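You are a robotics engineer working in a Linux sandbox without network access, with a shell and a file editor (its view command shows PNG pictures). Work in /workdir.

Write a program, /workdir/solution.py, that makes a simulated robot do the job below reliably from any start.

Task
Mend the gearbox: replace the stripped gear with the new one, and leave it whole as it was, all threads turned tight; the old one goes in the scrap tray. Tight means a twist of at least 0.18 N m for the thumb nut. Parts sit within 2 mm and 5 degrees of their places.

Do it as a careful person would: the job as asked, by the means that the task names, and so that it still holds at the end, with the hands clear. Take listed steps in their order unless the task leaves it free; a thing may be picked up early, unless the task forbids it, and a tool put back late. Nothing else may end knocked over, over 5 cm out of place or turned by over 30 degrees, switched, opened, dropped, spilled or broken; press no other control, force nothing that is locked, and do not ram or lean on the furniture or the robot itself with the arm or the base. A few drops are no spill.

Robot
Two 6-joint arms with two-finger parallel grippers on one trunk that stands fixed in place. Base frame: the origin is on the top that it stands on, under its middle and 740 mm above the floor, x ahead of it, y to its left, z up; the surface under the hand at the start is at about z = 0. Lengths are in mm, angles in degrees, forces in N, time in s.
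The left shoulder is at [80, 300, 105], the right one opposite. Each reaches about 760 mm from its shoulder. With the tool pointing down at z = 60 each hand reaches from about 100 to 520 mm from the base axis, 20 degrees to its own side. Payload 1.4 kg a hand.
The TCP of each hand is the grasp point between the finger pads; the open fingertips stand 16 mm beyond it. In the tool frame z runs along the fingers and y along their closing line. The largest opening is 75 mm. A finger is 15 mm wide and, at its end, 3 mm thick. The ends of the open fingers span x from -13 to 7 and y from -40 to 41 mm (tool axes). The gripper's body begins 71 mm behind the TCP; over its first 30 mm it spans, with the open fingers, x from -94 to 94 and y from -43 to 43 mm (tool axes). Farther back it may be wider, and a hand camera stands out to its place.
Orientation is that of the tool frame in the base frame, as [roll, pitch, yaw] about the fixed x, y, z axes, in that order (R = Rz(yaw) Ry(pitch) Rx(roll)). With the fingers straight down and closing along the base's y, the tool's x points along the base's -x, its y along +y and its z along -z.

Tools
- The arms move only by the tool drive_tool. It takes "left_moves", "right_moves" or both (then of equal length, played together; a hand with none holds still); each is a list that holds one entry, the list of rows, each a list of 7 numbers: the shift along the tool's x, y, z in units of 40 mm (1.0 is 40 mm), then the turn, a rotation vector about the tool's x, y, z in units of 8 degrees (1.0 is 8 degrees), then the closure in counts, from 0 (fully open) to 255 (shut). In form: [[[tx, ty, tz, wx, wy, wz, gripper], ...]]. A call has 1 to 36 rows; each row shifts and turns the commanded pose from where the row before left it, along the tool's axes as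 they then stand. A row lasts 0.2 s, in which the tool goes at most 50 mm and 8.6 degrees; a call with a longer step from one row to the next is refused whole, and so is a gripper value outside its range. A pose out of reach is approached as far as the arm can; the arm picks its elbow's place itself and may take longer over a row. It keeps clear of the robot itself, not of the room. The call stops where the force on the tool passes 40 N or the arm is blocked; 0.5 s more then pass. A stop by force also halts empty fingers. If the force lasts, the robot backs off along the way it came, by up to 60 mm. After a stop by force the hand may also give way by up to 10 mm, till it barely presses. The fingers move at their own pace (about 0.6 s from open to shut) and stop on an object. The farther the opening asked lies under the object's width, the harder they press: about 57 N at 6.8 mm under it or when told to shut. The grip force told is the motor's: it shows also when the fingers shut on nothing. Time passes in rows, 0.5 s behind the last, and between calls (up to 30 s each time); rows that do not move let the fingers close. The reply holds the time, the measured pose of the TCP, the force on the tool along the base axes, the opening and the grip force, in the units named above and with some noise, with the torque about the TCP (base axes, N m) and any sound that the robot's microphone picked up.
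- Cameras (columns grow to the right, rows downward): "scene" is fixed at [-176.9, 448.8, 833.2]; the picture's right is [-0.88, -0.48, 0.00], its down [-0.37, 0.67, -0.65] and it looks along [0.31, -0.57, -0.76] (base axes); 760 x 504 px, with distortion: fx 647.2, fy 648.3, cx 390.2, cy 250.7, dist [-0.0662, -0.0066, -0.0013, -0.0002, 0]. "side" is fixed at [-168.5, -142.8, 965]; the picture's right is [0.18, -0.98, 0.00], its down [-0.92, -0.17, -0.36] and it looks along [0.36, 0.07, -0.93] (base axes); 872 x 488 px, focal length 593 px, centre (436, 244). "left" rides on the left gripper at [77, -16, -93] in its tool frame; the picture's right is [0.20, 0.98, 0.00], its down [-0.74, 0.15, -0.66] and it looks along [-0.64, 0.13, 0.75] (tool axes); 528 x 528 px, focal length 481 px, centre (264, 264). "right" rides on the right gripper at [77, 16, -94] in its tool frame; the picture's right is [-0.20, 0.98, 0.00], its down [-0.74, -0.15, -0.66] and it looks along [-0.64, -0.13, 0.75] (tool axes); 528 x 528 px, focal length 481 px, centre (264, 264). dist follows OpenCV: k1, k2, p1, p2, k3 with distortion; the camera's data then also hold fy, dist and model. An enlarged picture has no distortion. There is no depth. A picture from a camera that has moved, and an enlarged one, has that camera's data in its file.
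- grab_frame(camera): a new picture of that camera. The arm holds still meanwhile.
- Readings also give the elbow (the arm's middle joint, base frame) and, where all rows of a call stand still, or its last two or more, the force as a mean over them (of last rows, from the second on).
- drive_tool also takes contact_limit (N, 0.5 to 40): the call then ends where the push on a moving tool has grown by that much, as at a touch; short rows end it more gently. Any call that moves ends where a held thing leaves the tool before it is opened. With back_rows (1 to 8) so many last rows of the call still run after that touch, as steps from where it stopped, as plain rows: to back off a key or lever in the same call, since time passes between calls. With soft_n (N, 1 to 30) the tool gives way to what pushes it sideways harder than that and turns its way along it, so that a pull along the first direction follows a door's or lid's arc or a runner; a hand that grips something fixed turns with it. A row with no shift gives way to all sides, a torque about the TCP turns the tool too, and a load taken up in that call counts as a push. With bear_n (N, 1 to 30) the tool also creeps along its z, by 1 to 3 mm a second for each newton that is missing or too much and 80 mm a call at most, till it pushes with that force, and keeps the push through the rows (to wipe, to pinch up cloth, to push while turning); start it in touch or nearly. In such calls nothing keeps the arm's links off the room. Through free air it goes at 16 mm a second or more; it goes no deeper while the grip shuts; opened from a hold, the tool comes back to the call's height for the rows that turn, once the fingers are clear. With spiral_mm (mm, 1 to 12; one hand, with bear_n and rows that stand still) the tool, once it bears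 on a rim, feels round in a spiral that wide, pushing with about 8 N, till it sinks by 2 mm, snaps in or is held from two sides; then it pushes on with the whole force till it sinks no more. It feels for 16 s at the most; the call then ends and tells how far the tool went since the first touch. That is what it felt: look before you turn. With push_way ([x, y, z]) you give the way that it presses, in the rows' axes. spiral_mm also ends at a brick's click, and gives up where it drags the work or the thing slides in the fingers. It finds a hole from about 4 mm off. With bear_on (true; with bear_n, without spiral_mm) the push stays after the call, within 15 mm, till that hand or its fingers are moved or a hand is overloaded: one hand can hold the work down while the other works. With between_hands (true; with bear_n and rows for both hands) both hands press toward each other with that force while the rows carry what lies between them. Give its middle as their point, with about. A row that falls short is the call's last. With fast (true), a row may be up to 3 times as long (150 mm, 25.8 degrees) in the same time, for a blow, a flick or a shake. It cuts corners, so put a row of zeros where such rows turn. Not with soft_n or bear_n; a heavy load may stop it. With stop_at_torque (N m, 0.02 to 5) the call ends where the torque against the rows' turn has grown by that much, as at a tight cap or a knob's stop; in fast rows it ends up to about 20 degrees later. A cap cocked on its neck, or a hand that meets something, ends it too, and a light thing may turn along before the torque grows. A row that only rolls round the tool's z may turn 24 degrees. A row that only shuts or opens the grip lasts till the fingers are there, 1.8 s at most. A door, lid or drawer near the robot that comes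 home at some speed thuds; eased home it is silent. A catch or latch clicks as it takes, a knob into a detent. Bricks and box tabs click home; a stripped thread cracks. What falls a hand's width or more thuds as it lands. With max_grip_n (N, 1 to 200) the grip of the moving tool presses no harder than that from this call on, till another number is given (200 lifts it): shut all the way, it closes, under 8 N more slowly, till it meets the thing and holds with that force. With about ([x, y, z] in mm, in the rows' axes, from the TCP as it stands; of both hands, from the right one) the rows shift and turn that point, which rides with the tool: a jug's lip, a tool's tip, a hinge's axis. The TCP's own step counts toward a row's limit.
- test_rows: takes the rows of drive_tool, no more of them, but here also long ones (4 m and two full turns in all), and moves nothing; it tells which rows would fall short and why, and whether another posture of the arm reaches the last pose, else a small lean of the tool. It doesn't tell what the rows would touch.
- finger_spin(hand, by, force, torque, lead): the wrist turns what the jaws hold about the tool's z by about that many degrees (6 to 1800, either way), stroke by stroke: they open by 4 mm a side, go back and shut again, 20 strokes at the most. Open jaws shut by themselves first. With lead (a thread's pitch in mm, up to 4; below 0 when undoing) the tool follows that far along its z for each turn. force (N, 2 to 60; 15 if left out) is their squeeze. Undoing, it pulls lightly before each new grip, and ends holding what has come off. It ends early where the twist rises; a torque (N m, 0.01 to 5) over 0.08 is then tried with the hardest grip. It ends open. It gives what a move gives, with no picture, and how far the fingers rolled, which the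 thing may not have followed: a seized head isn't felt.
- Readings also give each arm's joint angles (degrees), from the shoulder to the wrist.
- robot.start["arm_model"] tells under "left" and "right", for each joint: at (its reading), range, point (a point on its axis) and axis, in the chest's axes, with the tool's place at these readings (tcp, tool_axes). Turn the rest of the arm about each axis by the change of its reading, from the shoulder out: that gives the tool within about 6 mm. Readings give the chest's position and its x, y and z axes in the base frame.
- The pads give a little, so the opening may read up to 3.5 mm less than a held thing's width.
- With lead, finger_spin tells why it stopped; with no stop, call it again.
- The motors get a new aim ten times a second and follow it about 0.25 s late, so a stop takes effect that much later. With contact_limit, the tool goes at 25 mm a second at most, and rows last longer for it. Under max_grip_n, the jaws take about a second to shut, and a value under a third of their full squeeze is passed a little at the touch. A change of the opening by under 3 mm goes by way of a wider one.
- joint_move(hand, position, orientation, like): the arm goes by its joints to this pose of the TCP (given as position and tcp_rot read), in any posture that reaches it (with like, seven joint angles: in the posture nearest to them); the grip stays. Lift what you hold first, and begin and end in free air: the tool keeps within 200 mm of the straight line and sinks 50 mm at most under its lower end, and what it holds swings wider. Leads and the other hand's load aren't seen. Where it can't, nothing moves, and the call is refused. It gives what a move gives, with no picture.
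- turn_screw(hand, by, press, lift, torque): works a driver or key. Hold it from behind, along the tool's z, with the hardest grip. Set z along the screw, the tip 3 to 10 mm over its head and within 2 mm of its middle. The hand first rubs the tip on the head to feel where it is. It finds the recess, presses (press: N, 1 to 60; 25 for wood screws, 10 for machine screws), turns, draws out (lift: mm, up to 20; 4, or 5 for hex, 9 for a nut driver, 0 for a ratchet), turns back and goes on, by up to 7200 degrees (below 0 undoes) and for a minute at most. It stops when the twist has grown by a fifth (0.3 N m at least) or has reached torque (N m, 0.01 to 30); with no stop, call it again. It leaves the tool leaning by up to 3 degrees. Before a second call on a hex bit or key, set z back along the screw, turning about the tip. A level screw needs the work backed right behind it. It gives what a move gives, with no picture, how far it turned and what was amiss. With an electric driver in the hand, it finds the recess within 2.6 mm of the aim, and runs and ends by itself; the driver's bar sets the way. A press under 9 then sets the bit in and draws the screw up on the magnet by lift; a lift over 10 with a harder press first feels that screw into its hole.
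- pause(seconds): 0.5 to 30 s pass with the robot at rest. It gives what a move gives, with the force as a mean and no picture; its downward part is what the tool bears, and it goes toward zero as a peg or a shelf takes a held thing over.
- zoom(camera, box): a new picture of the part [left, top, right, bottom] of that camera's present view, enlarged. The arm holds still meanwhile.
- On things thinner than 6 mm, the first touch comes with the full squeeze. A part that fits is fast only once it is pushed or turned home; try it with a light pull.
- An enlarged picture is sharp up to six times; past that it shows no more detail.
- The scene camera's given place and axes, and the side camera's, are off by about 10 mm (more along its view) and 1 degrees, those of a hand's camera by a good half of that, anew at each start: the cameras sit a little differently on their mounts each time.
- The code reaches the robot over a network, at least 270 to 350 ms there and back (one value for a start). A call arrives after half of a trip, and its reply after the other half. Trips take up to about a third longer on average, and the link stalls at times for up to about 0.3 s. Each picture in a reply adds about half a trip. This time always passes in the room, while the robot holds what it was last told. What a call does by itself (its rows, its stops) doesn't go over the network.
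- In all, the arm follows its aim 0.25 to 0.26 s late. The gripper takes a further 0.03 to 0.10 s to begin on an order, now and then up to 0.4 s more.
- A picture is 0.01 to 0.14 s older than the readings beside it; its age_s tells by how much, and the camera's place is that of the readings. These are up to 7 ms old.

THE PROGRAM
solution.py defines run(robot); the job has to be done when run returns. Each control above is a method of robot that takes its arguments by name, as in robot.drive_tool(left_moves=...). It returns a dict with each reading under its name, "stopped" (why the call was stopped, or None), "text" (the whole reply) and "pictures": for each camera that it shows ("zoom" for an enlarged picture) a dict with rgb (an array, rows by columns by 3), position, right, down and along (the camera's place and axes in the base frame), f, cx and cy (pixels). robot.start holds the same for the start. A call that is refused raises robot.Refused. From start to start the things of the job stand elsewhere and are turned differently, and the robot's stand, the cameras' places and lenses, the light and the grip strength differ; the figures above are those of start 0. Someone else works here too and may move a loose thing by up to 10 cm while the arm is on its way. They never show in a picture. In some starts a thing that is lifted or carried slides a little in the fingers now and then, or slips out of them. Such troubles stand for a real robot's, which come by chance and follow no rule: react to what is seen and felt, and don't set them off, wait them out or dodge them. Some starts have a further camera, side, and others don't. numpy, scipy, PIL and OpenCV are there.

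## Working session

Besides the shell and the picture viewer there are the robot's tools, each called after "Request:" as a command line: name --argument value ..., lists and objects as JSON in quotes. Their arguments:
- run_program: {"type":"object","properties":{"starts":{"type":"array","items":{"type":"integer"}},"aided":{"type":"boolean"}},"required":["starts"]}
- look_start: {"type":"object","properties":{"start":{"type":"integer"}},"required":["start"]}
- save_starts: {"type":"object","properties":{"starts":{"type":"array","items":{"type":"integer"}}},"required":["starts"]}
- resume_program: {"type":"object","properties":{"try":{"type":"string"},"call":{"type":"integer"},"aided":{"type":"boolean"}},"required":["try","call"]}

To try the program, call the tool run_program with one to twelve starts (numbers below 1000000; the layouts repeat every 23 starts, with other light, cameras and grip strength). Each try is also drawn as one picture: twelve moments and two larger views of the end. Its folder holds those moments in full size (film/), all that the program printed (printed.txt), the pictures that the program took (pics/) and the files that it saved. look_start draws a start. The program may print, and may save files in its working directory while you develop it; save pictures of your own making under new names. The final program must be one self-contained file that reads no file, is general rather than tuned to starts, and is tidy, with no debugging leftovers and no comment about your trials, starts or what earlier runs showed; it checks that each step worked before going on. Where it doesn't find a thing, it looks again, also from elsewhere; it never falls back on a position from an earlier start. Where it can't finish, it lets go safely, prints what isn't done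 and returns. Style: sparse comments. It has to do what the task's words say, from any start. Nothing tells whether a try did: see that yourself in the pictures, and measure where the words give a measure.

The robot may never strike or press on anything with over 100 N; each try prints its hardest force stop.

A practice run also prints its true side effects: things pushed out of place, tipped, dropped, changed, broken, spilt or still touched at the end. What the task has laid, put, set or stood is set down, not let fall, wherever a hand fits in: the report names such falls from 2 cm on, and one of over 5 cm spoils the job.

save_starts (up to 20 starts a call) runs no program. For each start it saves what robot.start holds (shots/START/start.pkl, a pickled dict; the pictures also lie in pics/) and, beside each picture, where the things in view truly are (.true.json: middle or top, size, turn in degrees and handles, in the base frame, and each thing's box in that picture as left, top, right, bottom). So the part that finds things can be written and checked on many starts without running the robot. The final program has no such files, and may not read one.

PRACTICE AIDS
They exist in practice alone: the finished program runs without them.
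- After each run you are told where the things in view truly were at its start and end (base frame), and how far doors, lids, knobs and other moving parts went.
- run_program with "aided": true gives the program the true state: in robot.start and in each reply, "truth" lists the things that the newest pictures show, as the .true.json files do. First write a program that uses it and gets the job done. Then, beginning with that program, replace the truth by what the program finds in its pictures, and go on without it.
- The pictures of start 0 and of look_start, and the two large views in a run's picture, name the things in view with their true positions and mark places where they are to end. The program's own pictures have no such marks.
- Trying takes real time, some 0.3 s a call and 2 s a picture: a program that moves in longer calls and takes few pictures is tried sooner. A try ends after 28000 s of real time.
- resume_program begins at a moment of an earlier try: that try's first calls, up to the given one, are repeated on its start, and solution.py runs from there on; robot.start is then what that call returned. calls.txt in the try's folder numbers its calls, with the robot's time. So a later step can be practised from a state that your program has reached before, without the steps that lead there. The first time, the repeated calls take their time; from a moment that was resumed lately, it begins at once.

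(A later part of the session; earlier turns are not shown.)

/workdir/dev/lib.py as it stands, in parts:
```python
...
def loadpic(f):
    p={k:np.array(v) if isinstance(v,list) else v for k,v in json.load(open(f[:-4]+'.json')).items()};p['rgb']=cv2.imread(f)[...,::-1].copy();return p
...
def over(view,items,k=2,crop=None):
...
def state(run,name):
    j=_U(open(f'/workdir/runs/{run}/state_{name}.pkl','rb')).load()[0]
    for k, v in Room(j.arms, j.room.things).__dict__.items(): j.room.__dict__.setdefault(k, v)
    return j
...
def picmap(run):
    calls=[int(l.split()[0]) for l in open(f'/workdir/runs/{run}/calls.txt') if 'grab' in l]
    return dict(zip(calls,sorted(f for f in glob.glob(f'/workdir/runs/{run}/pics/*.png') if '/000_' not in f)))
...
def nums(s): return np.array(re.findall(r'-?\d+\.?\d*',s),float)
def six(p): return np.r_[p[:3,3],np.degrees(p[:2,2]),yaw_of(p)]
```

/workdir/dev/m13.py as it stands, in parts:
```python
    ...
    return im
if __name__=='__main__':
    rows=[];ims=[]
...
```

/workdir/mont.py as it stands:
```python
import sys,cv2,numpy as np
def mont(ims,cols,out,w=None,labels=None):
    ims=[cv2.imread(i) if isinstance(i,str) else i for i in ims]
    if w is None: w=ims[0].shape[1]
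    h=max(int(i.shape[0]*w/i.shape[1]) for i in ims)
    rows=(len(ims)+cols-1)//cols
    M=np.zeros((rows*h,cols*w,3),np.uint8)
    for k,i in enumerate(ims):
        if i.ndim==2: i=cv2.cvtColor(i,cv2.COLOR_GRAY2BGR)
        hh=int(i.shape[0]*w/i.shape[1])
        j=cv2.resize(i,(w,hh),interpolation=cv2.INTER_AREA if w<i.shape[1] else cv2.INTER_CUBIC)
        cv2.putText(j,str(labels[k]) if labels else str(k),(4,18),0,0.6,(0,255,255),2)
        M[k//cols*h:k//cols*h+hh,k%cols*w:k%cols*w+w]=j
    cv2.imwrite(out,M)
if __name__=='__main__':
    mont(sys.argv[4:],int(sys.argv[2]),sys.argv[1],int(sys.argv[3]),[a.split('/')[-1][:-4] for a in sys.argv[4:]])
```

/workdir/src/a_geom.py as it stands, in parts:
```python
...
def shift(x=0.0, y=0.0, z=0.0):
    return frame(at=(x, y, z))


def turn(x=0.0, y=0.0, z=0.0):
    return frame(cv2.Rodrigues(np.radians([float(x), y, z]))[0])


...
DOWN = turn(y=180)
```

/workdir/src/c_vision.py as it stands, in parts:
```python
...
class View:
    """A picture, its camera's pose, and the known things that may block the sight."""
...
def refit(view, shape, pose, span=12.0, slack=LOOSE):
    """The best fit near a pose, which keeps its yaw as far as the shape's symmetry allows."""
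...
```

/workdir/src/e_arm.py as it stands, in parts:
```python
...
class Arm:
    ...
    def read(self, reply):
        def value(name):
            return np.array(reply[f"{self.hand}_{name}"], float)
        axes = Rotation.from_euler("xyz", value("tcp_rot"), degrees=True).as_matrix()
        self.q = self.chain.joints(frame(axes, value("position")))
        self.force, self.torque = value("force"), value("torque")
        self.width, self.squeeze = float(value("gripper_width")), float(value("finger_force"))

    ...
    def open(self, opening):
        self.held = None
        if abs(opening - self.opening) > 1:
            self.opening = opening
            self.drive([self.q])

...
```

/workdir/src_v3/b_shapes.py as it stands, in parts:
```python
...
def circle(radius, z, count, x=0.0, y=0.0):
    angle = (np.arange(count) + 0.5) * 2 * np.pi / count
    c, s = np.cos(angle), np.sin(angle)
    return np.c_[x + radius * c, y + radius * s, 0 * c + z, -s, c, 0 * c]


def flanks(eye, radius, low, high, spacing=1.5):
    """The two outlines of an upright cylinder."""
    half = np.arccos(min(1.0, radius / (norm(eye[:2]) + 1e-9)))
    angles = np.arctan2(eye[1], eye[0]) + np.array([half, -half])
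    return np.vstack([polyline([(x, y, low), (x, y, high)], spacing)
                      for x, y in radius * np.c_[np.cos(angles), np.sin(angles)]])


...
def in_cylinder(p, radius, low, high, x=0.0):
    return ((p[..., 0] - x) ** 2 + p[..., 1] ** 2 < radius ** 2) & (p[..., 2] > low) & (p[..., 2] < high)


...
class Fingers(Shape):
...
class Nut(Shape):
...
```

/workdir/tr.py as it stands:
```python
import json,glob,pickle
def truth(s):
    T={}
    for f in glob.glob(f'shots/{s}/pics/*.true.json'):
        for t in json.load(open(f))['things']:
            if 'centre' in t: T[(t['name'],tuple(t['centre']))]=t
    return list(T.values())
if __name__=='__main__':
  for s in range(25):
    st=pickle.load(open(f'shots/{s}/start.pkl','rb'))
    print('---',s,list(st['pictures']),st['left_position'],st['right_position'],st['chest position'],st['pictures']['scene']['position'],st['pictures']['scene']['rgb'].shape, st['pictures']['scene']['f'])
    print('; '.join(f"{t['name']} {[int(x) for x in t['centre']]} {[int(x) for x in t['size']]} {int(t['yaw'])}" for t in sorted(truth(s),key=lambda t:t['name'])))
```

```bash
cd /workdir && cat src/e_arm.py src/g_sight.py; cat dev/lib.py dev/ed.py build.sh sm.sh
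```

```text
# ---------------------------------------------------------------- one arm

WIDEST = 75.0


class Arm:
    """An arm's readings, what it has learnt about their errors, and its plain moves."""

    def __init__(self, robot, hand):
        self.robot, self.hand = robot, hand
        self.chain = Chain(robot.start["arm_model"][hand], 1 if hand == "right" else -1)
        self.read(robot.start)
        self.opening = WIDEST
        self.given_mount = inv(self.chain.pose(self.q)) @ camera_pose(robot.start["pictures"][hand])
        self.mount, self.mount_score = self.given_mount, 0.0
        # Offsets of the joints and of the tool, then x, y and yaw of the thing being watched.
        self.errors = np.zeros(12)
        self.doubt = np.diag(np.square([1.2, 1, 1, 3, 3, 3, 1, 1, 3, 0, 0, 0]))
        self.watched = self.held = self.grip = None
        usual = self.chain.joints(shift(*self.chain.foot + (300, 0), 80) @ DOWN)
        self.correct(lambda errors: (self.pose_at(usual, errors) - self.chain.pose(usual))[:3, 3], [2.5] * 3)

    def read(self, reply):
        def value(name):
            return np.array(reply[f"{self.hand}_{name}"], float)
        axes = Rotation.from_euler("xyz", value("tcp_rot"), degrees=True).as_matrix()
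        self.q = self.chain.joints(frame(axes, value("position")))
        self.force, self.torque = value("force"), value("torque")
        self.width, self.squeeze = float(value("gripper_width")), float(value("finger_force"))

    def pose_at(self, q, errors=None):
        errors = self.errors if errors is None else errors
        return self.chain.pose(q + errors[:6]) @ shift(*errors[6:9])

    @property
    def pose(self):
        return self.pose_at(self.q)

    def joints(self, pose):
        return self.chain.joints(pose @ shift(*-self.errors[6:9])) - self.errors[:6]

    def eased(self, pose):
        """The pose, leant outward as far as the wrist needs."""
        out = turn(z=bearing(pose[:2, 3] - self.chain.foot))
        for lean in range(0, 45, 3):
            leant = frame((out @ turn(y=-lean) @ out.T @ pose)[:3, :3], pose[:3, 3])
            if self.joints(leant)[3] < self.chain.limits[3, 1] - 6:
                break
        return leant

    # ---- seeing

    def view(self):
        picture = self.robot.grab_frame(camera=self.hand)["pictures"][self.hand]
        self.q = self.chain.joints(camera_pose(picture) @ inv(self.given_mount))
        if self.mount_score < 0.8 and self.width > WIDEST - 0.5:
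            self.find_mount(picture)
        return View(picture, self.pose @ self.mount, [(Fingers(self.width), self.pose)])

    def find_mount(self, picture):
        """The open fingers in the picture tell how the camera truly sits."""
        view = View(picture, DOWN @ self.given_mount)
        guesses = [DOWN @ shift(x, 0, z) for x in (0, -7, 7, -14, 14) for z in range(-18, 19, 3)]
        pose, score = locate(view, FingerOutline(WIDEST), guesses, 22, (5, 5, 5, 0.6, 0.6, 0.6), 6)
        if score > max(self.mount_score, 0.6):
            self.mount, self.mount_score = inv(pose) @ view.pose, score

    def correct(self, misfit, spread):
        """Kalman step toward errors that make the misfit vanish."""
        miss = misfit(self.errors)
        slope = np.array([misfit(self.errors + e) - miss for e in 0.01 * np.eye(12)]).T / 0.01
        gain = self.doubt @ slope.T @ inv(slope @ self.doubt @ slope.T + np.diag(np.square(spread)))
        self.errors -= gain @ miss
        self.doubt -= gain @ slope @ self.doubt

    def learn(self, thing, pose):
        """A thing that stands level on the mat shows how far the readings are off."""
        in_tool, middle = inv(self.pose) @ pose, shift(z=thing.shape.middle)

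        def misfit(errors):
            seen = self.pose_at(self.q, errors) @ in_tool @ middle
            return np.r_[seen[:2, 3] - errors[9:11], wrap(yaw_of(seen) - errors[11]),
                         seen[2, 3] - middle[2, 3], np.degrees(seen[:2, 2])]

        if self.watched is not thing or abs(misfit(self.errors)[:3] / (12, 12, 4)).max() > 1:
            self.errors[9:] += misfit(self.errors)[:3]
            self.doubt[9:], self.doubt[:, 9:], self.doubt[9:, 9:] = 0, 0, 1e4 * np.eye(3)
        self.doubt[:6, :6] += 0.06 ** 2 * np.eye(6)
        self.correct(misfit, thing.shape.rough * np.array([0.5, 0.5, 0.2, 0.7, 0.2, 0.2]))
        self.watched = thing
        return self.pose @ in_tool

    # ---- moving

    def spaced(self, path, pace=40.0, spin=8.0, most=None):
        """Joint angles for rows of even length along a path in joint space."""
        fine = [path[0]]
        for a, b in zip(path, path[1:]):
            fine += list(np.linspace(a, b, int(abs(b - a).max() / 6) + 2)[1:])
        poses = [self.chain.pose(q) for q in fine]
        steps = np.array([twist(inv(a) @ b) for a, b in zip(poses, poses[1:])])
        clock = np.r_[0, np.cumsum(np.maximum(norm(steps[:, :3], axis=1) / pace, norm(steps[:, 3:], axis=1) / spin))]
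        ticks = np.linspace(0, clock[-1], min(int(clock[-1]) + 1, most or 1000) + 1)[1:]
        return list(np.array([np.interp(ticks, clock, joint) for joint in np.transpose(fine)]).T)

    def moves(self, aims):
        """Rows count from the measured pose, which makes up for what the joints trail."""
        poses, closure = [self.chain.pose(q) for q in (self.q, *aims)], round(255 * max(1 - self.opening / WIDEST, 0))
        rows = [[*(twist(inv(a) @ b) / (40, 40, 40, 8, 8, 8)).round(5).tolist(), closure] for a, b in zip(poses, poses[1:])]
        return {f"{self.hand}_moves": [rows]}

    def drive(self, aims, **options):
        """One call. Tells whether it ran to its end."""
        reply = self.robot.drive_tool(**self.moves(aims), **options)
        self.read(reply)
        if self.held and not self.holds(self.held):
            part, self.held = self.held, None
            part.pose = self.pose @ self.grip
            raise Slipped(part, f"the {part.name} slipped out of the fingers")
        if reply["stopped"] and not self.held:
            self.opening = self.width
        short = abs(twist(inv(self.pose) @ self.pose_at(aims[-1]))).max() if "out of reach" in reply["text"] else 0
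        whole = not reply["stopped"] and short < 10
        if not whole and not options.keys() & {"contact_limit", "stop_at_torque"}:
            raise Bumped(f"the {self.hand} arm was stopped: {reply['stopped'] or 'out of reach'}")
        return whole

    def follow(self, path, pace=40.0, spin=8.0, **options):
        while path:
            path = self.spaced([self.q, *path], pace, spin)
            if not self.drive(path[:36], **options):
                return False
            del path[:36]
        return True

    def objection(self, way, onward=()):
        """What the robot has against a path, apart from its very beginning."""
        aims = [*self.spaced([self.q, *way], 20.0, most=36 - len(onward)), *onward]
        text = self.robot.test_rows(**self.moves(aims))["text"]
        rows = re.search(r"fall short: row ([\d, ]+)", text)
        return text if rows and int(rows[1].split(",")[-1]) > min(2, len(aims) - 1) else ""

    def line(self, goal, start=None):
        start = self.pose if start is None else start
        count = int(abs(twist(inv(start) @ goal)).max() / 15) + 1
        return [self.joints(blend(start, goal, k / count)) for k in range(1, count + 1)]

    def settle(self, goal, within=0.6, tries=4):
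        """Go straight to a pose in free air, and again till the hand is there."""
        for attempt in range(tries):
            off = twist(inv(goal) @ self.pose)
            if max(norm(off[:2]), abs(off[2]) / 1.5, norm(off[3:])) < within:
                return
            self.follow(self.line(goal), pace=15.0, spin=6.0)
            if norm((goal - self.pose)[:3, 3]) > (9 if attempt else 16):
                raise Trouble(f"the {self.hand} hand does not get to its place")

    def feel(self, goal, limit=4.0, pace=3.0):
        """Go straight toward a pose till something is touched. Tells whether the way was free."""
        return self.follow(self.line(goal), pace=pace, spin=2.0, contact_limit=limit)

    def rise(self, height):
        self.follow(self.line(self.eased(shift(z=height) @ self.pose)), pace=12.0)

    def open(self, opening):
        self.held = None
        if abs(opening - self.opening) > 1:
            self.opening = opening
            self.drive([self.q])

    def holds(self, part):
        if self.squeeze <= 6:
            self.read(self.robot.pause(seconds=0.7))
        return self.squeeze > 6 and -5 < self.width - part.shape.grip_width < 4

    def shut(self, part):
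        """Close only a little under the part's width, so that nothing thinner can be caught."""
        self.watched, self.opening = None, part.shape.grip_width - 8.5
        self.drive([self.q] * 2)
        if not self.holds(part):
            raise Trouble(f"the fingers did not get hold of the {part.name}")
        self.held, self.grip = part, inv(self.pose) @ part.pose


# ---------------------------------------------------------------- finding things

class Thing:
    """A thing of the job. Its patch is a colour, an area, a height and the radius of a ring within it."""

    def __init__(self, name, shape, patch, seat=None):
        self.name, self.shape, self.patch, self.seat = name, shape, patch, seat
        self.pose = self.home = self.taken_at = None


class Bench:
    """The things of the job, and where the cameras last saw them."""

    def __init__(self, robot):
        self.robot = robot
        self.arms = [Arm(robot, hand) for hand in ("left", "right")]
        self.box = Thing("gearbox", Box(), ("amber", 950, 98, 6))
        self.nut = Thing("thumb nut", Nut(), ("amber", 950, 14, 6), 84.0)
        self.cover = Thing("cover", Cover(), ("black", 650, 12, 7), 68.0)
        self.old = Thing("stripped gear", Gear(16), ("amber", 1300, 9, 13), 46.0)
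        self.new = Thing("new gear", Gear(16), ("white", 1350, 9, 13), 46.0)
        self.tray = Thing("scrap tray", Tray(), ("red", 12500, 18, 35))
        self.mounted = {part: shift(z=part.seat) for part in (self.old, self.cover, self.nut)}
        self.room = Room(self.arms, [self.box, self.nut, self.cover, self.old, self.new, self.tray])
        self.cameras = [name for name in ("scene", "side") if name in robot.start["pictures"]]
        self.overviews, self.lost = [], None

    def overview(self, pictures=None):
        for name in self.cameras:
            view = View((pictures or self.robot.grab_frame(camera=name)["pictures"])[name])
            self.room.carve(view, name)
            self.overviews.append((name, view))

    def survey(self):
        self.overview(self.robot.start["pictures"])
        for arm in self.arms:
            arm.follow([np.r_[arm.q[0], PARKED[1:]], PARKED], pace=30.0)
            self.view(arm)
        self.find(self.box)
        self.box.home = self.box.pose
        on_top = put(self.box.pose, (0, 0, self.box.patch[2]))
        for name, view in self.overviews:
            for point, _ in view.patches(*self.box.patch[:3]):
                if norm(point - on_top) < 70:
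                    self.room.misplaced[name] = (point - on_top)[:2]
        for swing in (25, -20, -65):
            with suppress(OutOfReach):
                self.go(self.fitter, [(0, [self.fitter.pose_at(np.r_[swing, PARKED[1:]])], None)])
                self.room.carve(self.view(self.fitter))

    def hints(self, thing):
        """Where the fixed cameras suggest a thing to be, the likeliest first."""
        self.overview()
        ring = 1.2 * thing.shape.blocks[0][0] + np.array([10, 18])
        found = []
        for age, (name, view) in enumerate(self.overviews[:-7:-1]):
            for point, share in view.patches(*thing.patch[:3]):
                likely = view.share_around("mat", point * (1, 1, 0.4), ring) - 0.3 * abs(np.log(share))
                if likely > 0.1 and min(norm(point[:2] - arm.chain.foot) for arm in self.arms) < 480:
                    point[:2] -= self.room.misplaced.get(name, 0)
                    strayed = 0 if thing.pose is None else norm(point[:2] - thing.pose[:2, 3])
                    found.append((likely - 0.4 * (age >= len(self.cameras)) - strayed / 400, point))
        return [point for _, point in sorted(found, key=lambda f: -f[0])]

    def places_to_look(self, thing):
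        """Where the thing was, the hints, and then the whole bench."""
        known = thing if thing.pose is not None else self.box
        last = np.array([200.0, 0.0]) if known.pose is None else known.pose[:2, 3]
        bench = sorted(product(range(-10, 400, 110), range(-550, 551, 110)), key=lambda p: norm(p - last))
        if thing.pose is not None:
            yield np.r_[last, thing.patch[2]]
        for k, point in enumerate([last, *bench]):
            if k % 5 == 0:
                yield from self.hints(thing)[:4]
            yield np.r_[point, thing.patch[2]]

    def find(self, thing):
        tried = []
        for point in self.places_to_look(thing):
            if all(norm(point - other) > 35 for other in tried):
                tried.append(point)
                arm = self.nearest_arm(point)
                if self.gaze(arm, point) and self.look(arm, thing):
                    return
        raise Trouble(f"the {thing.name} is nowhere to be seen")

    def nearest_arm(self, point):
        return min(self.arms, key=lambda arm: norm(point[:2] - arm.chain.foot))

    @property
    def fitter(self):
        """The arm that works on the box."""
        return self.nearest_arm(self.box.home[:3, 3])

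    def go(self, arm, plans, but=(), dearest=30.0):
        for other in self.arms:
            if other is not arm:
                self.room.park(other)
        return self.room.approach(arm, plans, but, dearest)

    def gaze(self, arm, point):
        """Bring a point into the clear upper part of the hand's picture."""
        if not arm.held:
            arm.open(WIDEST)
        plans = []
        rays = np.array([(0, -0.22, 0.98), (0, -0.36, 0.93), (-0.28, -0.3, 0.91), (0.28, -0.3, 0.91)])
        for yaw, lean, distance, ray in product(range(0, 360, 20), (-25, -10, 5, 20), (170, 215, 260), rays):
            pose = shift(*point) @ turn(z=yaw) @ turn(y=lean) @ DOWN @ shift(*-put(arm.mount, distance * ray))
            plans.append((abs(lean) / 60 + abs(pose[2, 3] - 160) / 80 + 3 * norm(ray - rays[0]), [pose], None))
        try:
            self.go(arm, plans, dearest=7.0)
        except OutOfReach:
            return False
        return True

    def view(self, arm):
        """A picture from the hand; it also shows how a held part sits in the fingers."""
        view = arm.view()
        if arm.held:
            pose, score = refit(view, arm.held.shape, arm.pose @ arm.grip, 8.0, (3, 3, 3, 3, 3, 6))
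            if score > 0.5:
                arm.grip = inv(arm.pose) @ pose
            view.blockers.append((arm.held.shape, arm.pose @ arm.grip))
        return view

    def outline(self, thing):
        if thing is not self.box:
            return thing.shape
        return Group(thing.shape, *((part.shape, seat) for part, seat in self.mounted.items()))

    def is_there(self, view, thing, pose, score):
        """A fit counts if it is good, near enough, and has the thing's colour where it should."""
        if score < (0.5 if tilt_of(pose) < 11 else 0.7) or view.scale(pose[:3, 3]) < 1.15:
            return False
        if thing in (self.box, self.tray) or (thing is self.cover and self.nut in self.mounted):
            return True
        colour, _, height, radius = thing.patch
        ring = put(pose, circle(radius, height, 24)[:, :3])
        pixels = view.project(ring)[view.sees(ring)]
        mask = view.colours["grey" if colour == "white" else colour]  # the hand casts a shadow
        return len(pixels) > 4 and view.sample(mask.astype(np.float32), pixels).mean() > 0.3

    def sightings(self, view, thing):
        """Fits near where the thing was, then at the patches of its colour."""
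        shape, (colour, area, height, _), span = self.outline(thing), thing.patch, 14.0
        if thing.pose is not None:
            yield silhouette(view, shape, colour, thing.pose) if thing is self.tray else refit(view, shape, thing.pose, 16.0)
        if thing is self.box and self.nut not in self.mounted:
            colour, area, height, span = ("black", 650, 80, 14.0) if self.cover in self.mounted else ("blue", 1900, 56, 60.0)
        period = thing.shape.period or 1
        for floor in (0, 60) if thing is self.lost else (0,):
            patches = sorted(view.patches(colour, area, floor + height, 1.1), key=lambda p: abs(np.log(p[1])))
            for (x, y, _), _ in patches[:3]:
                if thing is self.tray:
                    yield max((silhouette(view, shape, colour, flat(x, y, yaw)) for yaw in (0, 60, 120)), key=lambda f: f[1])
                    continue
                guesses = [flat(x, y, yaw, floor) for yaw in np.arange(0, period, 3.75 if period < 90 else 6)]
                pose, score = locate(view, shape, guesses, span, LOOSE)
                if score > 0.2:
                    yield refit(view, shape, pose)

    def right_way_round(self, view, pose):
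        """The box's x points to its blue gear. Once a part has been taken off, that is settled."""
        def merit(fit):
            ring = put(fit[0], circle(16, 54.5, 36, Box.neighbours[1][1])[:, :3])
            pixels = view.project(ring[view.sees(ring, [(shape, fit[0])])])
            blueness = np.median(view.sample(view.tones[1] - view.tones[0], pixels)) if len(pixels) > 5 else 0.2
            return fit[1] + 0.3 * np.clip(blueness, 0.1, 0.4)

        shape, ways = self.outline(self.box), [pose, pose @ turn(z=180)]
        if self.cover.taken_at is not None:
            return max(ways, key=lambda way: way[:3, 0] @ self.box.pose[:3, 0])
        return max((snap(view, shape, way, way, LOOSE) for way in ways), key=merit)[0]

    def best_sighting(self, view, thing):
        best, top = None, 0.0
        for pose, score in self.sightings(view, thing):
            if score > top and self.is_there(view, thing, pose, score):
                best, top = pose, score
            if top > 0.68:
                break
        return best

    def look(self, arm, thing):
        """Take a picture and renew the thing's pose. Gives the view, or None if the thing is not in it."""
        view = self.view(arm)
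        pose = self.best_sighting(view, thing)
        if pose is None:
            return None
        if thing is self.box:
            pose = self.right_way_round(view, pose)
        elif thing.pose is not None:
            pose = unturned(thing.shape, pose, thing.pose)
        on_mat = thing is not self.tray and not self.in_tray(pose) and tilt_of(pose) < 10 and abs(pose[2, 3]) < 25
        thing.pose = arm.learn(thing, pose) if on_mat else pose
        for part, seat in self.mounted.items():
            self.mount(part, seat)
        relearnt = thing.pose @ inv(pose)
        view.pose, view.blockers = relearnt @ view.pose, [(s, relearnt @ p) for s, p in view.blockers]
        if arm.held is not self.cover:
            self.room.carve(view)
        return view

    def in_tray(self, pose):
        return self.tray.pose is not None and in_block(put(inv(self.tray.pose) @ pose, (0, 0, 10)), 55, 40, -5, 28)

    def mount(self, part, seat):
        self.mounted[part] = seat
        part.pose = self.box.pose @ seat

    def look_at_box(self, arm):
        view = self.look(arm, self.box) or self.look(arm, self.box)
        if not view:
            raise Slipped(self.box, "the gearbox is not where it was")
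        return view

    def seat_of(self, view, part):
        """How a part sits on the shaft, in the box's frame, or None if it is not there."""
        slack = (0.15, 0.15, 4, 0.5, 0.5, 1) if part is self.nut else (0.5, 0.5, 4, 2, 2, 6)
        view.blockers += [(thing.shape, thing.pose) for thing in (self.box, *self.mounted)]
        view.blockers = [(shape, pose) for shape, pose in view.blockers if shape is not part.shape]
        yaws = (0,) if part is self.nut else (-3, 0, 3) if part is self.cover else (-7.5, 0, 7.5)
        guesses = [self.box.pose @ flat(0, 0, yaw, part.seat + z) for yaw in yaws for z in (0, 2, 4, 6, 8)]
        pose, score = max((snap(view, part.shape, g, g, slack, (5, 3, 3)) for g in guesses), key=lambda f: f[1])
        return inv(self.box.pose) @ pose if score > 0.7 or self.is_there(view, part, pose, score) else None

    def meshing_yaw(self, view):
        """The yaw that the blue gear's teeth ask of the middle gear."""
        teeth, x = Box.neighbours[1]
        gear = Gear(teeth)
        guesses = [self.box.pose @ flat(x, 0, k * gear.period / 6, self.new.seat) for k in range(6)]
        fits = [snap(view, gear, g, g, (0.4, 0.4, 0.3, 0.2, 0.2, 6), (5, 3, 3)) for g in guesses]
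        phase = yaw_of(inv(self.box.pose) @ max(fits, key=lambda f: f[1])[0])
        return -wrap(phase - gear.period / 2, gear.period) * self.new.shape.period / gear.period

    def trace(self, thing, arm):
        """Find a thing that has gone astray; a part may have dropped onto the shaft."""
        self.mounted.pop(thing, None)
        if thing is not self.box and norm((thing.pose - self.box.pose)[:2, 3]) < 40:
            self.gaze(arm, put(self.box.pose, (0, 0, 70)))
            seat = self.seat_of(self.look_at_box(arm), thing)
            if seat is not None:
                self.mount(thing, seat)
                return
        thing.pose = flat(*thing.pose[:2, 3], yaw_of(thing.pose))
        self.find(thing)
        if thing is not self.box and norm((thing.pose - self.box.pose)[:2, 3]) < 6:
            self.mount(thing, flat(0, 0, yaw_of(inv(self.box.pose) @ thing.pose), thing.pose[2, 3]))


import glob,sys,json,pickle,time,os
sys.path.insert(0,'/workdir')
for _f in sorted(glob.glob('/workdir/src/[a-y]_*.py')): exec(compile(open(_f).read(),_f,'exec'))
from mont import mont
from tr import truth
np.set_printoptions(precision=2,suppress=True,linewidth=200)
def loadpic(f):
    p={k:np.array(v) if isinstance(v,list) else v for k,v in json.load(open(f[:-4]+'.json')).items()};p['rgb']=cv2.imread(f)[...,::-1].copy();return p
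def start(s): return pickle.load(open(f'/workdir/shots/{s}/start.pkl','rb'))
def tool(r,h): return frame(Rotation.from_euler('xyz',r[h+'_tcp_rot'],degrees=True).as_matrix(),r[h+'_position'])
def MOUNT(h):
    s=1 if h=='right' else -1
    return camera_pose(dict(position=[77.45,16*s,-92.9],right=[-.2028*s,.9792,0],down=[-.7385,-.1529*s,-.6567],along=[-.643,-.1332*s,.7542]))
def over(view,items,k=2,crop=None):
    im=cv2.resize(view.rgb[...,::-1],None,fx=k,fy=k,interpolation=cv2.INTER_CUBIC);U=[]
    for shape,pose in items:
        e=visible_edges(view,shape,pose)
        for u in (view.project(put(pose,e[:,:3]))+.5)*k-.5:
            U.append(u);cv2.circle(im,(int(round(u[0]*8)),int(round(u[1]*8))),7,(255,0,255),-1,cv2.LINE_AA,3)
    if crop and U:
        U=np.array(U);c=(U.min(0)+U.max(0))/2;r=int((U.max(0)-U.min(0)).max()+2*crop);im=cv2.getRectSubPix(im,(r,r),tuple(c))
    return im
def bundle(views,poses,priors,slack,make,g,gs,iters=(4,3,3,3,3,3)):
    "joint fit of geometry g and poses; make(g,i) gives the shape"
    g=np.array(g,float);g0=g.copy();n=len(g)
    for reach in iters:
        H=np.diag(1/np.square(gs*np.ones(n)));b=-H@(g-g0);keep=[];sc=[]
        for i,v in enumerate(views):
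            sh=make(g,i);eye=put(inv(poses[i]),v.pose[:3,3]);E=sh.edges(eye);ok=v.sees(put(poses[i],E[:,:3]),[(sh,poses[i])]);E=E[ok]
            px,nr=drawn(v,E,poses[i]);off,sure=edge_peaks(v,px,nr,reach,sh.faint)
            w=sure*np.exp(-.5*(off/(reach*.35))**2);w/=w.sum(1,keepdims=True)+.15;W=w.sum(1);r=w@off;sc.append(W.mean())
            Jp=np.array([((v.project(put(poses[i]@untwist(e),E[:,:3]))-px)*nr).sum(1) for e in 1e-3*np.eye(6)]).T*1e3
            Jg=np.array([((v.project(put(poses[i],make(g+e,i).edges(eye)[ok,:3]))-px)*nr).sum(1) for e in 1e-6*np.eye(n)]).T*1e6
            S=np.diag(1/np.square(slack,dtype=float));A=(Jp.T*W)@Jp+S;B=(Jp.T*W)@Jg;a=Jp.T@r-S@twist(inv(priors[i])@poses[i])
            H+=(Jg.T*W)@Jg-B.T@inv(A)@B;b+=Jg.T@r-B.T@inv(A)@a;keep.append((A,B,a))
        dg=inv(H)@b;g+=dg
        for i,(A,B,a) in enumerate(keep): poses[i]=poses[i]@untwist(inv(A)@(a-B@dg))
    return g,np.sqrt(np.diag(inv(H))),np.array(sc)
class _U(pickle.Unpickler):
    def persistent_load(s, n): return globals()[n]
def state(run,name):
    j=_U(open(f'/workdir/runs/{run}/state_{name}.pkl','rb')).load()[0]
    for k, v in Room(j.arms, j.room.things).__dict__.items(): j.room.__dict__.setdefault(k, v)
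    return j
def mapim(job,marks=(),k=4):
    r=job.room;r.to_clutter(np.zeros((1,3)));H=(r.field<0).sum(2)*10;im=cv2.applyColorMap(np.clip(H*255/300,0,255).astype(np.uint8),cv2.COLORMAP_JET);im[H==0]=(90,90,90);im[r.heights==0]=(60,90,60)
    im=cv2.resize(im[::-1,::-1],None,fx=k,fy=k,interpolation=cv2.INTER_NEAREST)
    px=lambda p:(int((r.CELLS[1]-.5-(p[1]-r.CORNER[1])/10)*k),int((r.CELLS[0]-.5-(p[0]-r.CORNER[0])/10)*k))
    for a in job.arms: cv2.circle(im,px(a.chain.foot),4,(255,255,255),-1);cv2.circle(im,px(a.chain.foot),39*k,(200,200,200),1)
    for pose,(a,b,_),c in [(t.pose,t.shape.blocks[0],(255,255,255)) for t in r.things if t.pose is not None]+[(p,s,(255,0,255)) for p,s in marks]:
        cv2.polylines(im,[np.array([px(p) for p in put(pose,[(a,b,0),(a,-b,0),(-a,-b,0),(-a,b,0)])])],True,c,1)
    return im
def picmap(run):
    calls=[int(l.split()[0]) for l in open(f'/workdir/runs/{run}/calls.txt') if 'grab' in l]
    return dict(zip(calls,sorted(f for f in glob.glob(f'/workdir/runs/{run}/pics/*.png') if '/000_' not in f)))
def armview(arm,f,width):
    p=loadpic(f);arm.q=arm.chain.joints(camera_pose(p)@inv(arm.given_mount))
    return View(p,arm.pose@arm.mount,[(Fingers(width),arm.pose)])
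def nums(s): return np.array(re.findall(r'-?\d+\.?\d*',s),float)
def six(p): return np.r_[p[:3,3],np.degrees(p[:2,2]),yaw_of(p)]
def sub(p,*pairs):
    s=open(p).read()
    for a,b in zip(pairs[::2],pairs[1::2]):
        assert s.count(a)==1,(p,a,s.count(a))
        s=s.replace(a,b)
    open(p,'w').write(s)
def between(p,a,b,new):
    s=open(p).read();i=s.index(a);j=s.index(b,i) if b else len(s);open(p,'w').write(s[:i]+new+s[j:])
#!/bin/bash
# build.sh [run state [until [extra file]]]
cd /workdir
{ cat src/[a-y]_*.py dev/debug.py; if [ -n "$1" ]; then echo "RESUME=('$1','$2')"; else echo "RESUME=None"; fi; echo "UNTIL='$3'"; echo "OVER=${OVER:-1}"; [ -n "$4" ] && cat $4; } > solution.py
python3 -c "compile(open('solution.py').read(),'s','exec')"
#!/bin/bash
# sm.sh NNN : summary of a batch
for d in /workdir/runs/$1*; do echo "== $(basename $d): $(grep -h '=====' $d/log.txt | sed 's/^\[\([0-9]*\) \([0-9]*\)\] ===== \([a-z_]*\).*/\3@\1/' | tr '\n' ' ')"; grep -h "TROUBLE\|GAVE\|CRASH\|NOT SEEN\|crack\|thud\|leant" $d/log.txt | sed 's/<attempt.*//; s/<run<.*//; s/ err \[.*//' | cut -c1-140 | head -${2:-8}; echo "   $(grep -h 'TWIST\|WRIGGLE' $d/log.txt | awk '{print substr($3,1,1) $4}' | tr '\n' ' ')"; done
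```

```bash
cd /workdir && cat dev/debug.py && ls runs | tail -30 && grep -n "GRIP\|INHAND\|HELD" runs/028_start248/log.txt | tail -30 | cut -c1-200
```

```text
# ======================= development only
import pickle, time, traceback, sys, os
np.set_printoptions(precision=1, suppress=True, linewidth=220)
LOG = None
T0 = time.time()
def say(*a):
    print(f'[{Spy.n} {Spy.t:.0f}]', *a, file=LOG, flush=True)
class Spy:
    n = 0; t = 0; truth = None; pic = 0
    def __init__(s, robot): s.r = robot; s.start = robot.start; s.Refused = robot.Refused
    def __getattr__(s, name):
        if name.startswith('__'): raise AttributeError(name)
        def call(**kw):
            Spy.n += 1
            r = getattr(s.r, name)(**kw)
            Spy.t = r.get('time', Spy.t); Spy.last = r
            if name not in ('test_rows', 'grab_frame', 'zoom'):
                h = 'left' if 'left_moves' in kw or kw.get('hand') == 'left' else 'right'
                ex = [l[:130] for l in r['text'].split('\n') if not l.startswith(('left_', 'right_', 'chest', 'time', 'right joints allow', 'left joints allow', 'stops so far', 'truth'))]
                who = '<'.join(f.name for f in traceback.extract_stack()[-3:-7:-1] if f.name not in ('follow', '<genexpr>', 'w'))
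                say('  ', h[0], who, len(kw.get(h + '_moves', [[]])[0]), *[f'{k}={v}' for k, v in kw.items() if 'moves' not in k], 'p', np.array(r[h + '_position']), 'F', np.array(r[h + '_force']), 'Tz', r[h + '_torque'][2], 'w', r[h + '_gripper_width'], r[h + '_finger_force'], *ex)
            return r
        return call
def overlay(view, items, name):
    k = 2; im = cv2.resize(view.rgb[..., ::-1], None, fx=k, fy=k, interpolation=cv2.INTER_CUBIC)
    for shape, pose in items:
        e = visible_edges(view, shape, pose)
        for u in (view.project(put(pose, e[:, :3])) + .5) * k - .5: cv2.circle(im, (int(u[0] * 8), int(u[1] * 8)), 9, (255, 0, 255), -1, cv2.LINE_AA, 3)
    cv2.imwrite(f'o{Spy.n:03d}_{name}.jpg', im, [1, 70])
Tray.edges = lambda s, eye: rounded(65, 50, 10, 30)
Tray.inside = lambda s, p: p[..., 0] > 1e9
def spy(cls, name, after):
    f = getattr(cls, name, None)
    if f is None: return
    def w(*a, **k):
        t = time.process_time(); r = f(*a, **k); Spy.cpu = round(time.process_time() - t, 1); after(r, *a, **k); return r
    setattr(cls, name, w)
def six(p): return None if p is None else np.r_[p[:3, 3], np.degrees(p[:2, 2]), yaw_of(p)]
def _there(r, s, view, thing, pose, score): Spy.score = round(float(score), 2); r or say('   not there', thing.name, six(pose), Spy.score)
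def _look(r, s, arm, thing, *a, **k):
    say('look', arm.hand[0], thing.name, six(thing.pose) if r else 'NOT SEEN', getattr(Spy, 'score', 0), 'err', arm.errors[:9], 'cpu', Spy.cpu, *(('sits', six(inv(s.box.pose) @ arm.pose @ arm.grip)) if arm.held and thing is s.box else ()))
    if r and OVER: overlay(r, [(s.outline(thing), thing.pose)] + r.blockers[1:], thing.name.split()[-1])
spy(Bench, 'is_there', _there); spy(Bench, 'look', _look)
spy(Bench, 'view', lambda r, s, arm, *a: arm.held and say('grip', arm.held.name, six(DOWN @ arm.grip)))
spy(Bench, 'seat_of', lambda r, s, v, part, *a: say('seat', part.name, six(r), Spy.score))
spy(Bench, 'meshing_yaw', lambda r, *a: say('mesh', np.array(r)))
spy(Bench, 'hints', lambda r, s, t: say('hints', t.name, *[p[:2].round() for p in r[:6]]))
spy(Arm, 'find_mount', lambda r, s, p: say('mount', s.hand, twist(s.mount @ inv(s.given_mount)), round(s.mount_score, 2)))
spy(Arm, 'settle', lambda r, s, goal, *a, **k: say('settled', twist(inv(goal) @ s.pose)))
spy(Arm, 'objection', lambda r, *a: r and say('   no:', r[22:150]))
spy(Room, 'ranked', lambda r, s, arm, *a: say('ranked', arm.hand[0], len(r), np.array([p[0] for p in r[:4]]), arm.joints(r[0][1][0]).round() if r else '', 'cpu', Spy.cpu))
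spy(Room, 'route', lambda r, s, arm, *a: say('route z', *[round(arm.pose_at(q)[2, 3]) for q in r], 'worst', round(max([s.crowding(arm, q) for q in r], default=-1), 1), 'cpu', Spy.cpu))
spy(Room, 'free_spots', lambda r, s, *a: (say('spots', *[(round(float(c), 1), *p[:2, 3].tolist()) for c, p in r[:3]]), cv2.imwrite('heights.png', np.clip(s.heights[::-1, ::-1], 0, 255).astype(np.uint8))))
spy(Job, 'twist_felt', lambda r, *a: say('TWIST', round(r, 3)))
spy(Job, 'wriggle', lambda r, s, arm, z, yaw, size: say('WRIGGLE', round(z, 1), size, six(s.held_in_box(arm))))
_ti = Trouble.__init__
def _tinit(s, *a): _ti(s, *a); say('TROUBLE', type(s).__name__, *a, '<'.join(f.name for f in traceback.extract_stack()[-2:-8:-1] if f.name not in ('w', '__init__')))
Trouble.__init__ = _tinit
Spy.__reduce__ = lambda s: (int, ())
class _P(pickle.Pickler):
    def persistent_id(s, o): return o.__name__ if isinstance(o, type) and globals().get(o.__name__) is o and o.__module__ == Job.__module__ else None
class _U(pickle.Unpickler):
    def persistent_load(s, n): return globals()[n]
def keep(job, name):
    job.room.field = None
    for _, v in job.overviews:
        for k in ('tones', 'colours', 'slopes'): v.__dict__.pop(k, None)
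    with open(f'state_{name}.pkl', 'wb') as f: _P(f).dump((job, Spy.n))
    say('=====', name, 'call', Spy.n, 'real', round(time.time() - T0))
def run(robot):
    global LOG
    LOG = open('log.txt', 'w'); robot = Spy(robot)
    try:
        if RESUME:
            job, Spy.n = _U(open(f'/workdir/runs/{RESUME[0]}/state_{RESUME[1]}.pkl', 'rb')).load()
            for o in (job, *job.arms): o.robot = robot
            for k, v in Room(job.arms, job.room.things).__dict__.items(): job.room.__dict__.setdefault(k, v)
            if 'exp' in globals(): return exp(job, robot)
        else: job = Job(robot)
        steps = [s for s, _ in job.steps()]; names = [s.__name__ for s in steps]
        for step in steps[names.index(RESUME[1]) if RESUME else 0:]:
            keep(job, step.__name__)
            if step.__name__ == UNTIL: return
            try: job.attempt(step)
            except Trouble as e:
                say('GAVE UP', e); print('GAVE UP', e); job.let_go(); return
        keep(job, 'end')
    except Exception:
        say('CRASH', traceback.format_exc()); print(traceback.format_exc()[-300:])
026_start15
026_start16
026_start17
026_start20
026_start5
026_start8
027_start10
027_start12
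027_start13
027_start15
027_start16
027_start19
027_start2
027_start20
027_start4
027_start6
027_start7
027_start9
028_start230
028_start231
028_start233
028_start235
028_start236
028_start237
028_start238
028_start245
028_start247
028_start248
028_start251
028_start252
```

```bash
cd /workdir && for d in runs/027* runs/028*; do echo "$(basename $d): $(grep -h 'grip thumb' $d/log.txt | tail -4 | sed 's/^\[\([0-9]*\) [0-9]*\] grip thumb nut/\1/' | tr -s ' ' | tr '\n' ' ')"; done
```

```text
027_start10: 290 [ -0.4 -0.2 -19.9 0.9 0.6 -29.9] 294 [ -0.3 -0.2 -20. 0.8 0.1 -29.9] 298 [ -0.1 -0.3 -20.3 0.8 0.5 -29.9] 302 [ -0.2 -0.3 -20.2 0.9 0.6 -29.9] 
027_start12: 314 [ 0.6 -0.1 -19.6 0.5 0.1 -169.9] 318 [ 0.4 -0.2 -19.4 0.8 0.4 -169.9] 320 [ 2.5 -0.5 -21. -4.3 1.4 -169.9] 324 [ 1.9 -0.6 -20.5 -3.3 1.9 -169.9] 
027_start13: 261 [ 0.7 -0.4 -20. 0.1 1.1 0. ] 265 [ 0.5 -0.4 -19.8 0.2 1.1 0. ] 268 [ 0.5 -0.4 -19.8 0.5 1. 0. ] 270 [ 0.5 -0.4 -19.9 0.4 1. 0. ] 
027_start15: 112 [ -0.4 0.1 -19.1 0.8 -0.2 164.8] 271 [ 0.7 0.1 -20.1 0.4 -0. -179.8] 275 [ 0.7 0.1 -20.1 0.5 0.1 -179.8] 278 [ 0.6 0.2 -20. 0.5 -0.2 -179.8] 
027_start16: 284 [ -0.1 0.3 -19.7 -0.3 -0.3 30.3] 288 [ -0.2 0.3 -19.6 -0.2 -0.4 30.3] 292 [ -0.2 0.3 -19.6 -0.2 -0.5 30.3] 296 [ -0.2 0.3 -19.6 -0.2 -0.5 30.3] 
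027_start19: 116 [ 0.3 0.2 -20.2 0.2 0. -1.9] 254 [ 0.6 0.4 -20.9 -2.5 -0.8 139.6] 258 [ -0.5 0.2 -20.2 0.7 0. 139.6] 262 [ -0.5 0.2 -20.2 0.6 0.2 139.6] 
027_start2: 274 [ -0.4 -0.1 -20.4 0.7 0.6 -50.3] 278 [ -0.1 -0.1 -20.8 0.8 0.6 -50.3] 281 [ -0. -0.2 -20.8 0.6 0.9 -50.3] 285 [ -0.2 -0.3 -20.6 0.8 1. -50.3] 
027_start20: 312 [ 0.3 -0.1 -20.7 0.1 -0.1 -169.8] 316 [ 0.5 -0.2 -20.9 0.1 0.2 -169.8] 320 [ 2.1 -0.3 -22. -4.8 0.4 -169.7] 323 [ 1.8 -0.5 -21.8 -3.4 1.4 -169.8] 
027_start4: 108 [ -0.6 -0.3 -20.6 0.7 -0.3 -16. ] 281 [ 0.9 -0.2 -20.4 -0.1 -0.6 -10. ] 285 [ 0.7 -0.2 -20.2 0.1 -0.4 -10. ] 289 [ 0.9 -0.2 -20.4 0. -0.6 -10. ] 
027_start6: 116 [ -1.8 -0.2 -20.5 1. -0.1 -44.4] 305 [ 0.1 -0.3 -20.9 0.6 0.5 -30.1] 309 [ -0.1 -0.2 -20.6 0.6 0.2 -30.1] 312 [ -0.2 -0.2 -20.6 0.9 0.2 -30.1] 
027_start7: 319 [ -1.5 -0.5 -19.9 -0.5 1.6 -20.2] 323 [ -1.4 -0.6 -19.9 -0.7 1.8 -20.2] 327 [ -0.2 -0.9 -20.6 -5.1 3. -20.2] 330 [ -0.2 -1. -20.7 -5.3 3.2 -20.2] 
027_start9: 107 [ 0.2 -0.2 -20.8 0.3 0.1 -45.9] 239 [ -0.4 -0.1 -20.5 0.6 -0. -40. ] 243 [ -0.3 -0.2 -20.8 0.7 0.1 -40. ] 246 [ -0.3 -0.2 -20.7 0.6 -0.1 -40. ] 
028_start230: 278 [ -0.1 -0.3 -19.7 0.4 0.9 19.7] 282 [ 0.2 -0.3 -20. 0.1 0.8 19.7] 285 [ -0.2 -0.3 -19.5 0.5 0.9 19.7] 289 [ -0.2 -0.3 -19.6 0.5 0.9 19.7] 
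028_start231: 379 [ -0.2 -0.1 -20. 0.2 -0.6 -139.9] 383 [ -0.1 -0. -20.1 0.4 -0.8 -139.9] 386 [ -0.2 -0. -20. 0.3 -0.8 -139.9] 390 [ -0.2 -0. -20. 0.2 -0.9 -139.9] 
028_start233: 306 [ -1.3 0.1 -19.9 1. 0.2 110.2] 310 [ -1.1 0.1 -20.1 1.1 0.3 110.2] 314 [ -1.4 0.1 -19.9 1.1 0.2 110.2] 318 [ -1.2 0.1 -20. 1. 0.3 110.2] 
028_start235: 214 [ -0.3 -0.3 -21.6 0.5 0.7 42.5] 
028_start236: 328 [ 1. -0.4 -20.8 -0.5 0.9 -20.2] 348 [ 0.5 -0.4 -20.1 0.5 0.6 24. ] 352 [ 0.4 -0.3 -20. 0.4 0.4 24. ] 354 [ 0.4 -0.3 -20.1 0.6 0.7 24. ] 
028_start237: 324 [ 1.5 -0.8 -22.3 -4.2 2.3 -10.2] 332 [ -0.1 -0.4 -21.2 0.7 1.1 -10.3] 335 [ 0.7 -0.7 -21.8 -2. 2.1 -10.2] 339 [ 1.7 -0.8 -22.5 -4.4 2.1 -10.2] 
028_start238: 287 [ -0.5 -0.4 -20.8 1.1 1. -80.3] 291 [ -0.6 -0.4 -20.5 1.1 0.9 -80.4] 295 [ 0.4 -0.5 -21. -3.5 1.3 -80.3] 299 [ 0.4 -0.4 -21. -3.5 1.1 -80.3] 
028_start245: 289 [ 0.6 0.7 -21. -0.2 -2.5 -139.9] 293 [ 0.3 0.5 -20.7 0. -1.9 -139.9] 297 [ 0.5 0.5 -20.8 -0.2 -2.1 -139.9] 299 [ 0.4 0.5 -20.8 -0.1 -2.1 -139.9] 
028_start247: 278 [ -1.8 0.4 -20.3 0.4 -1.1 120.2] 282 [ -1.7 0.3 -20.4 0.3 -0.9 120.2] 286 [ -1.9 0.3 -20.1 0.4 -1. 120.2] 290 [ -1.9 0.3 -20.1 0.4 -1. 120.2] 
028_start248: 347 [ 2. -0.3 -18.8 -2.2 0.7 -120. ] 351 [ 1.6 -0.3 -18.6 -1.7 0.7 -120. ] 355 [ 3.3 -0.7 -19.6 -6.6 1.8 -119.9] 359 [ 3. -0.7 -19.4 -5.8 2.3 -120. ] 
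028_start251: 311 [ -0.6 -0.2 -20.2 0.1 -0.1 30. ] 315 [ -0.4 -0.3 -20.2 -0. -0.1 30. ] 319 [ -0.7 -0.1 -20. 0.2 -0.5 30. ] 323 [ -0.7 -0.1 -20. 0.1 -0.6 30. ] 
028_start252: 109 [ 0.9 -0.7 -20.3 -3.9 1.7 -153.6] 276 [ 0.7 -0.4 -20.2 -0. 0.8 -140.3] 280 [ 0.8 -0.4 -20.5 -0. 0.7 -140.3] 283 [ 0.7 -0.4 -20.3 -0. 0.6 -140.3] 
```

```bash
cd /workdir && cat > dev/nutset.py <<'EOF'
exec(open('dev/lib.py').read())
data=[]
for d in sorted(glob.glob('runs/027*')+glob.glob('runs/028*')):
    run=os.path.basename(d)
    if not os.path.exists(d+'/state_fit_nut.pkl'): continue
    j=state(run,'fit_nut');pm=picmap(run);arm=j.fitter
    L=[l for l in open(d+'/log.txt') if 'grip thumb' in l]
    for l in L:
        n=nums(l);c=int(n[0]);g=n[2:]
        if c not in pm or arm.hand not in pm[c]: continue
        data.append((run,c,pm[c],arm.mount,g))
pickle.dump(data,open('dev/nutset.pkl','wb'));print(len(data))
EOF
python3 dev/nutset.py
cat > dev/nuteval.py <<'EOF'
exec(open('dev/lib.py').read())
data=pickle.load(open('dev/nutset.pkl','rb'))
views=[View(loadpic(f),DOWN@m,[(Fingers(30.0),DOWN)]) for _,_,f,m,_ in data]
def mk(circles,fl=(15.83,7,16),ins=(15.3,5.9,17.3)):
    class N(Nut):
        def edges(s,eye): return np.vstack([*(circle(r,z,48) for r,z in circles),flanks(eye,*fl)])
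        def inside(s,p): return in_cylinder(p,*ins)
    return N()
def ev(name,sh,slack=(3,3,3,3,3,6),show=False):
    R=[];prev=None
    for (run,c,f,m,g),v in zip(data,views):
        if prev is None or prev[0]!=run or c-prev[1]>9: pose=shift(*g[:3])@turn(x=-g[4],y=g[3]) if abs(g[3])>9 else shift(0,0,-20)
        pose,s=refit(v,sh,pose,8.0,slack);prev=(run,c)
        R.append(np.r_[six(pose)[:5],s,g[3]])
        if show and abs(g[3])<9 and (abs(R[-1][3])>2 or s<.6): print(run,c,R[-1])
    R=np.array(R);ok=abs(R[:,6])<9;R=R[ok]
    print(name,len(R),'mean',R.mean(0)[:6],'std',R.std(0)[:6],'n>2.5',(abs(R[:,3]-np.median(R[:,3]))>2.5).sum(),'min s',R[:,5].min().round(2),flush=True)
if __name__=='__main__':
    ev('old',Nut())
    ev('A',mk([(15.0,17.1),(15.7,5.8)],ins=(15.3,5.9,16.6)))
    ev('old stiff',Nut(),(3,3,3,1,1,6))
    ev('A stiff',mk([(15.0,17.1),(15.7,5.8)],ins=(15.3,5.9,16.6)),(3,3,3,1,1,6),True)
EOF
time python3 dev/nuteval.py
```

```text
131
old 131 mean [  0.46  -0.25 -20.35  -0.99   0.59   0.77] std [1.25 0.34 0.8  2.36 1.03 0.02] n>2.5 33 min s 0.73
A 131 mean [ -0.47  -0.12 -18.55  -1.12   0.63   0.77] std [1.2  0.23 0.83 2.47 0.99 0.02] n>2.5 43 min s 0.73
old stiff 131 mean [  0.06  -0.17 -20.07   0.17   0.34   0.76] std [0.94 0.24 0.74 0.97 0.72 0.02] n>2.5 3 min s 0.7
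027_start12 115 [  0.46  -0.07 -19.35  -2.14   0.14   0.75  -4.5 ]
027_start20 122 [  0.85  -0.01 -19.36  -2.7    0.27   0.73  -4.5 ]
027_start20 320 [  0.82  -0.01 -19.96  -4.27  -0.04   0.74  -4.8 ]
027_start20 323 [  0.72  -0.07 -19.95  -3.31   0.1    0.73  -3.4 ]
028_start237 295 [  0.02  -0.43 -20.08  -3.5    2.01   0.77  -4.1 ]
028_start237 298 [  0.3   -0.59 -20.4   -3.7    2.32   0.79  -4.2 ]
028_start237 302 [ -0.03  -0.47 -20.14  -2.75   2.28   0.72   0.9 ]
028_start237 305 [  0.25  -0.57 -20.35  -3.63   2.4    0.8   -4.2 ]
028_start237 309 [  0.24  -0.6  -20.33  -3.7    2.4    0.78  -4.4 ]
028_start237 317 [  0.13  -0.48 -20.31  -2.91   2.13   0.73   0.8 ]
028_start237 320 [  0.17  -0.53 -20.22  -3.7    2.17   0.78  -2.2 ]
028_start237 324 [  0.21  -0.52 -20.26  -3.78   2.13   0.79  -4.2 ]
028_start237 332 [  0.05  -0.4  -20.23  -2.83   1.65   0.72   0.7 ]
028_start237 335 [  0.09  -0.48 -20.12  -3.64   2.05   0.76  -2.  ]
028_start237 339 [  0.34  -0.53 -20.38  -3.89   2.04   0.78  -4.4 ]
A stiff 131 mean [ -0.84  -0.03 -18.28  -0.07   0.36   0.76] std [0.91 0.18 0.95 1.41 0.84 0.02] n>2.5 15 min s 0.72
real	0m31.770s
user	0m30.059s
sys	0m1.732s
```

```bash
cd /workdir && cat > /tmp/v.py <<'EOF'
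__name__='x'
exec(open('dev/nuteval.py').read())
ims=[]
for key in [('028_start237',302),('028_start237',309),('027_start20',316),('027_start20',320),('028_start248',351),('028_start248',355)]:
    i=[d[:2] for d in data].index(key);v=views[i];g=data[i][4]
    pose=shift(*g[:3])@turn(x=-g[4],y=g[3])
    ims.append(cv2.resize(over(v,[(Nut(),pose)],k=3,crop=25),(520,520)))
cv2.imwrite('/tmp/o.png',np.vstack([np.hstack(ims[0::2]),np.hstack(ims[1::2])]))
EOF
python3 /tmp/v.py
```

```text
(no output)
```

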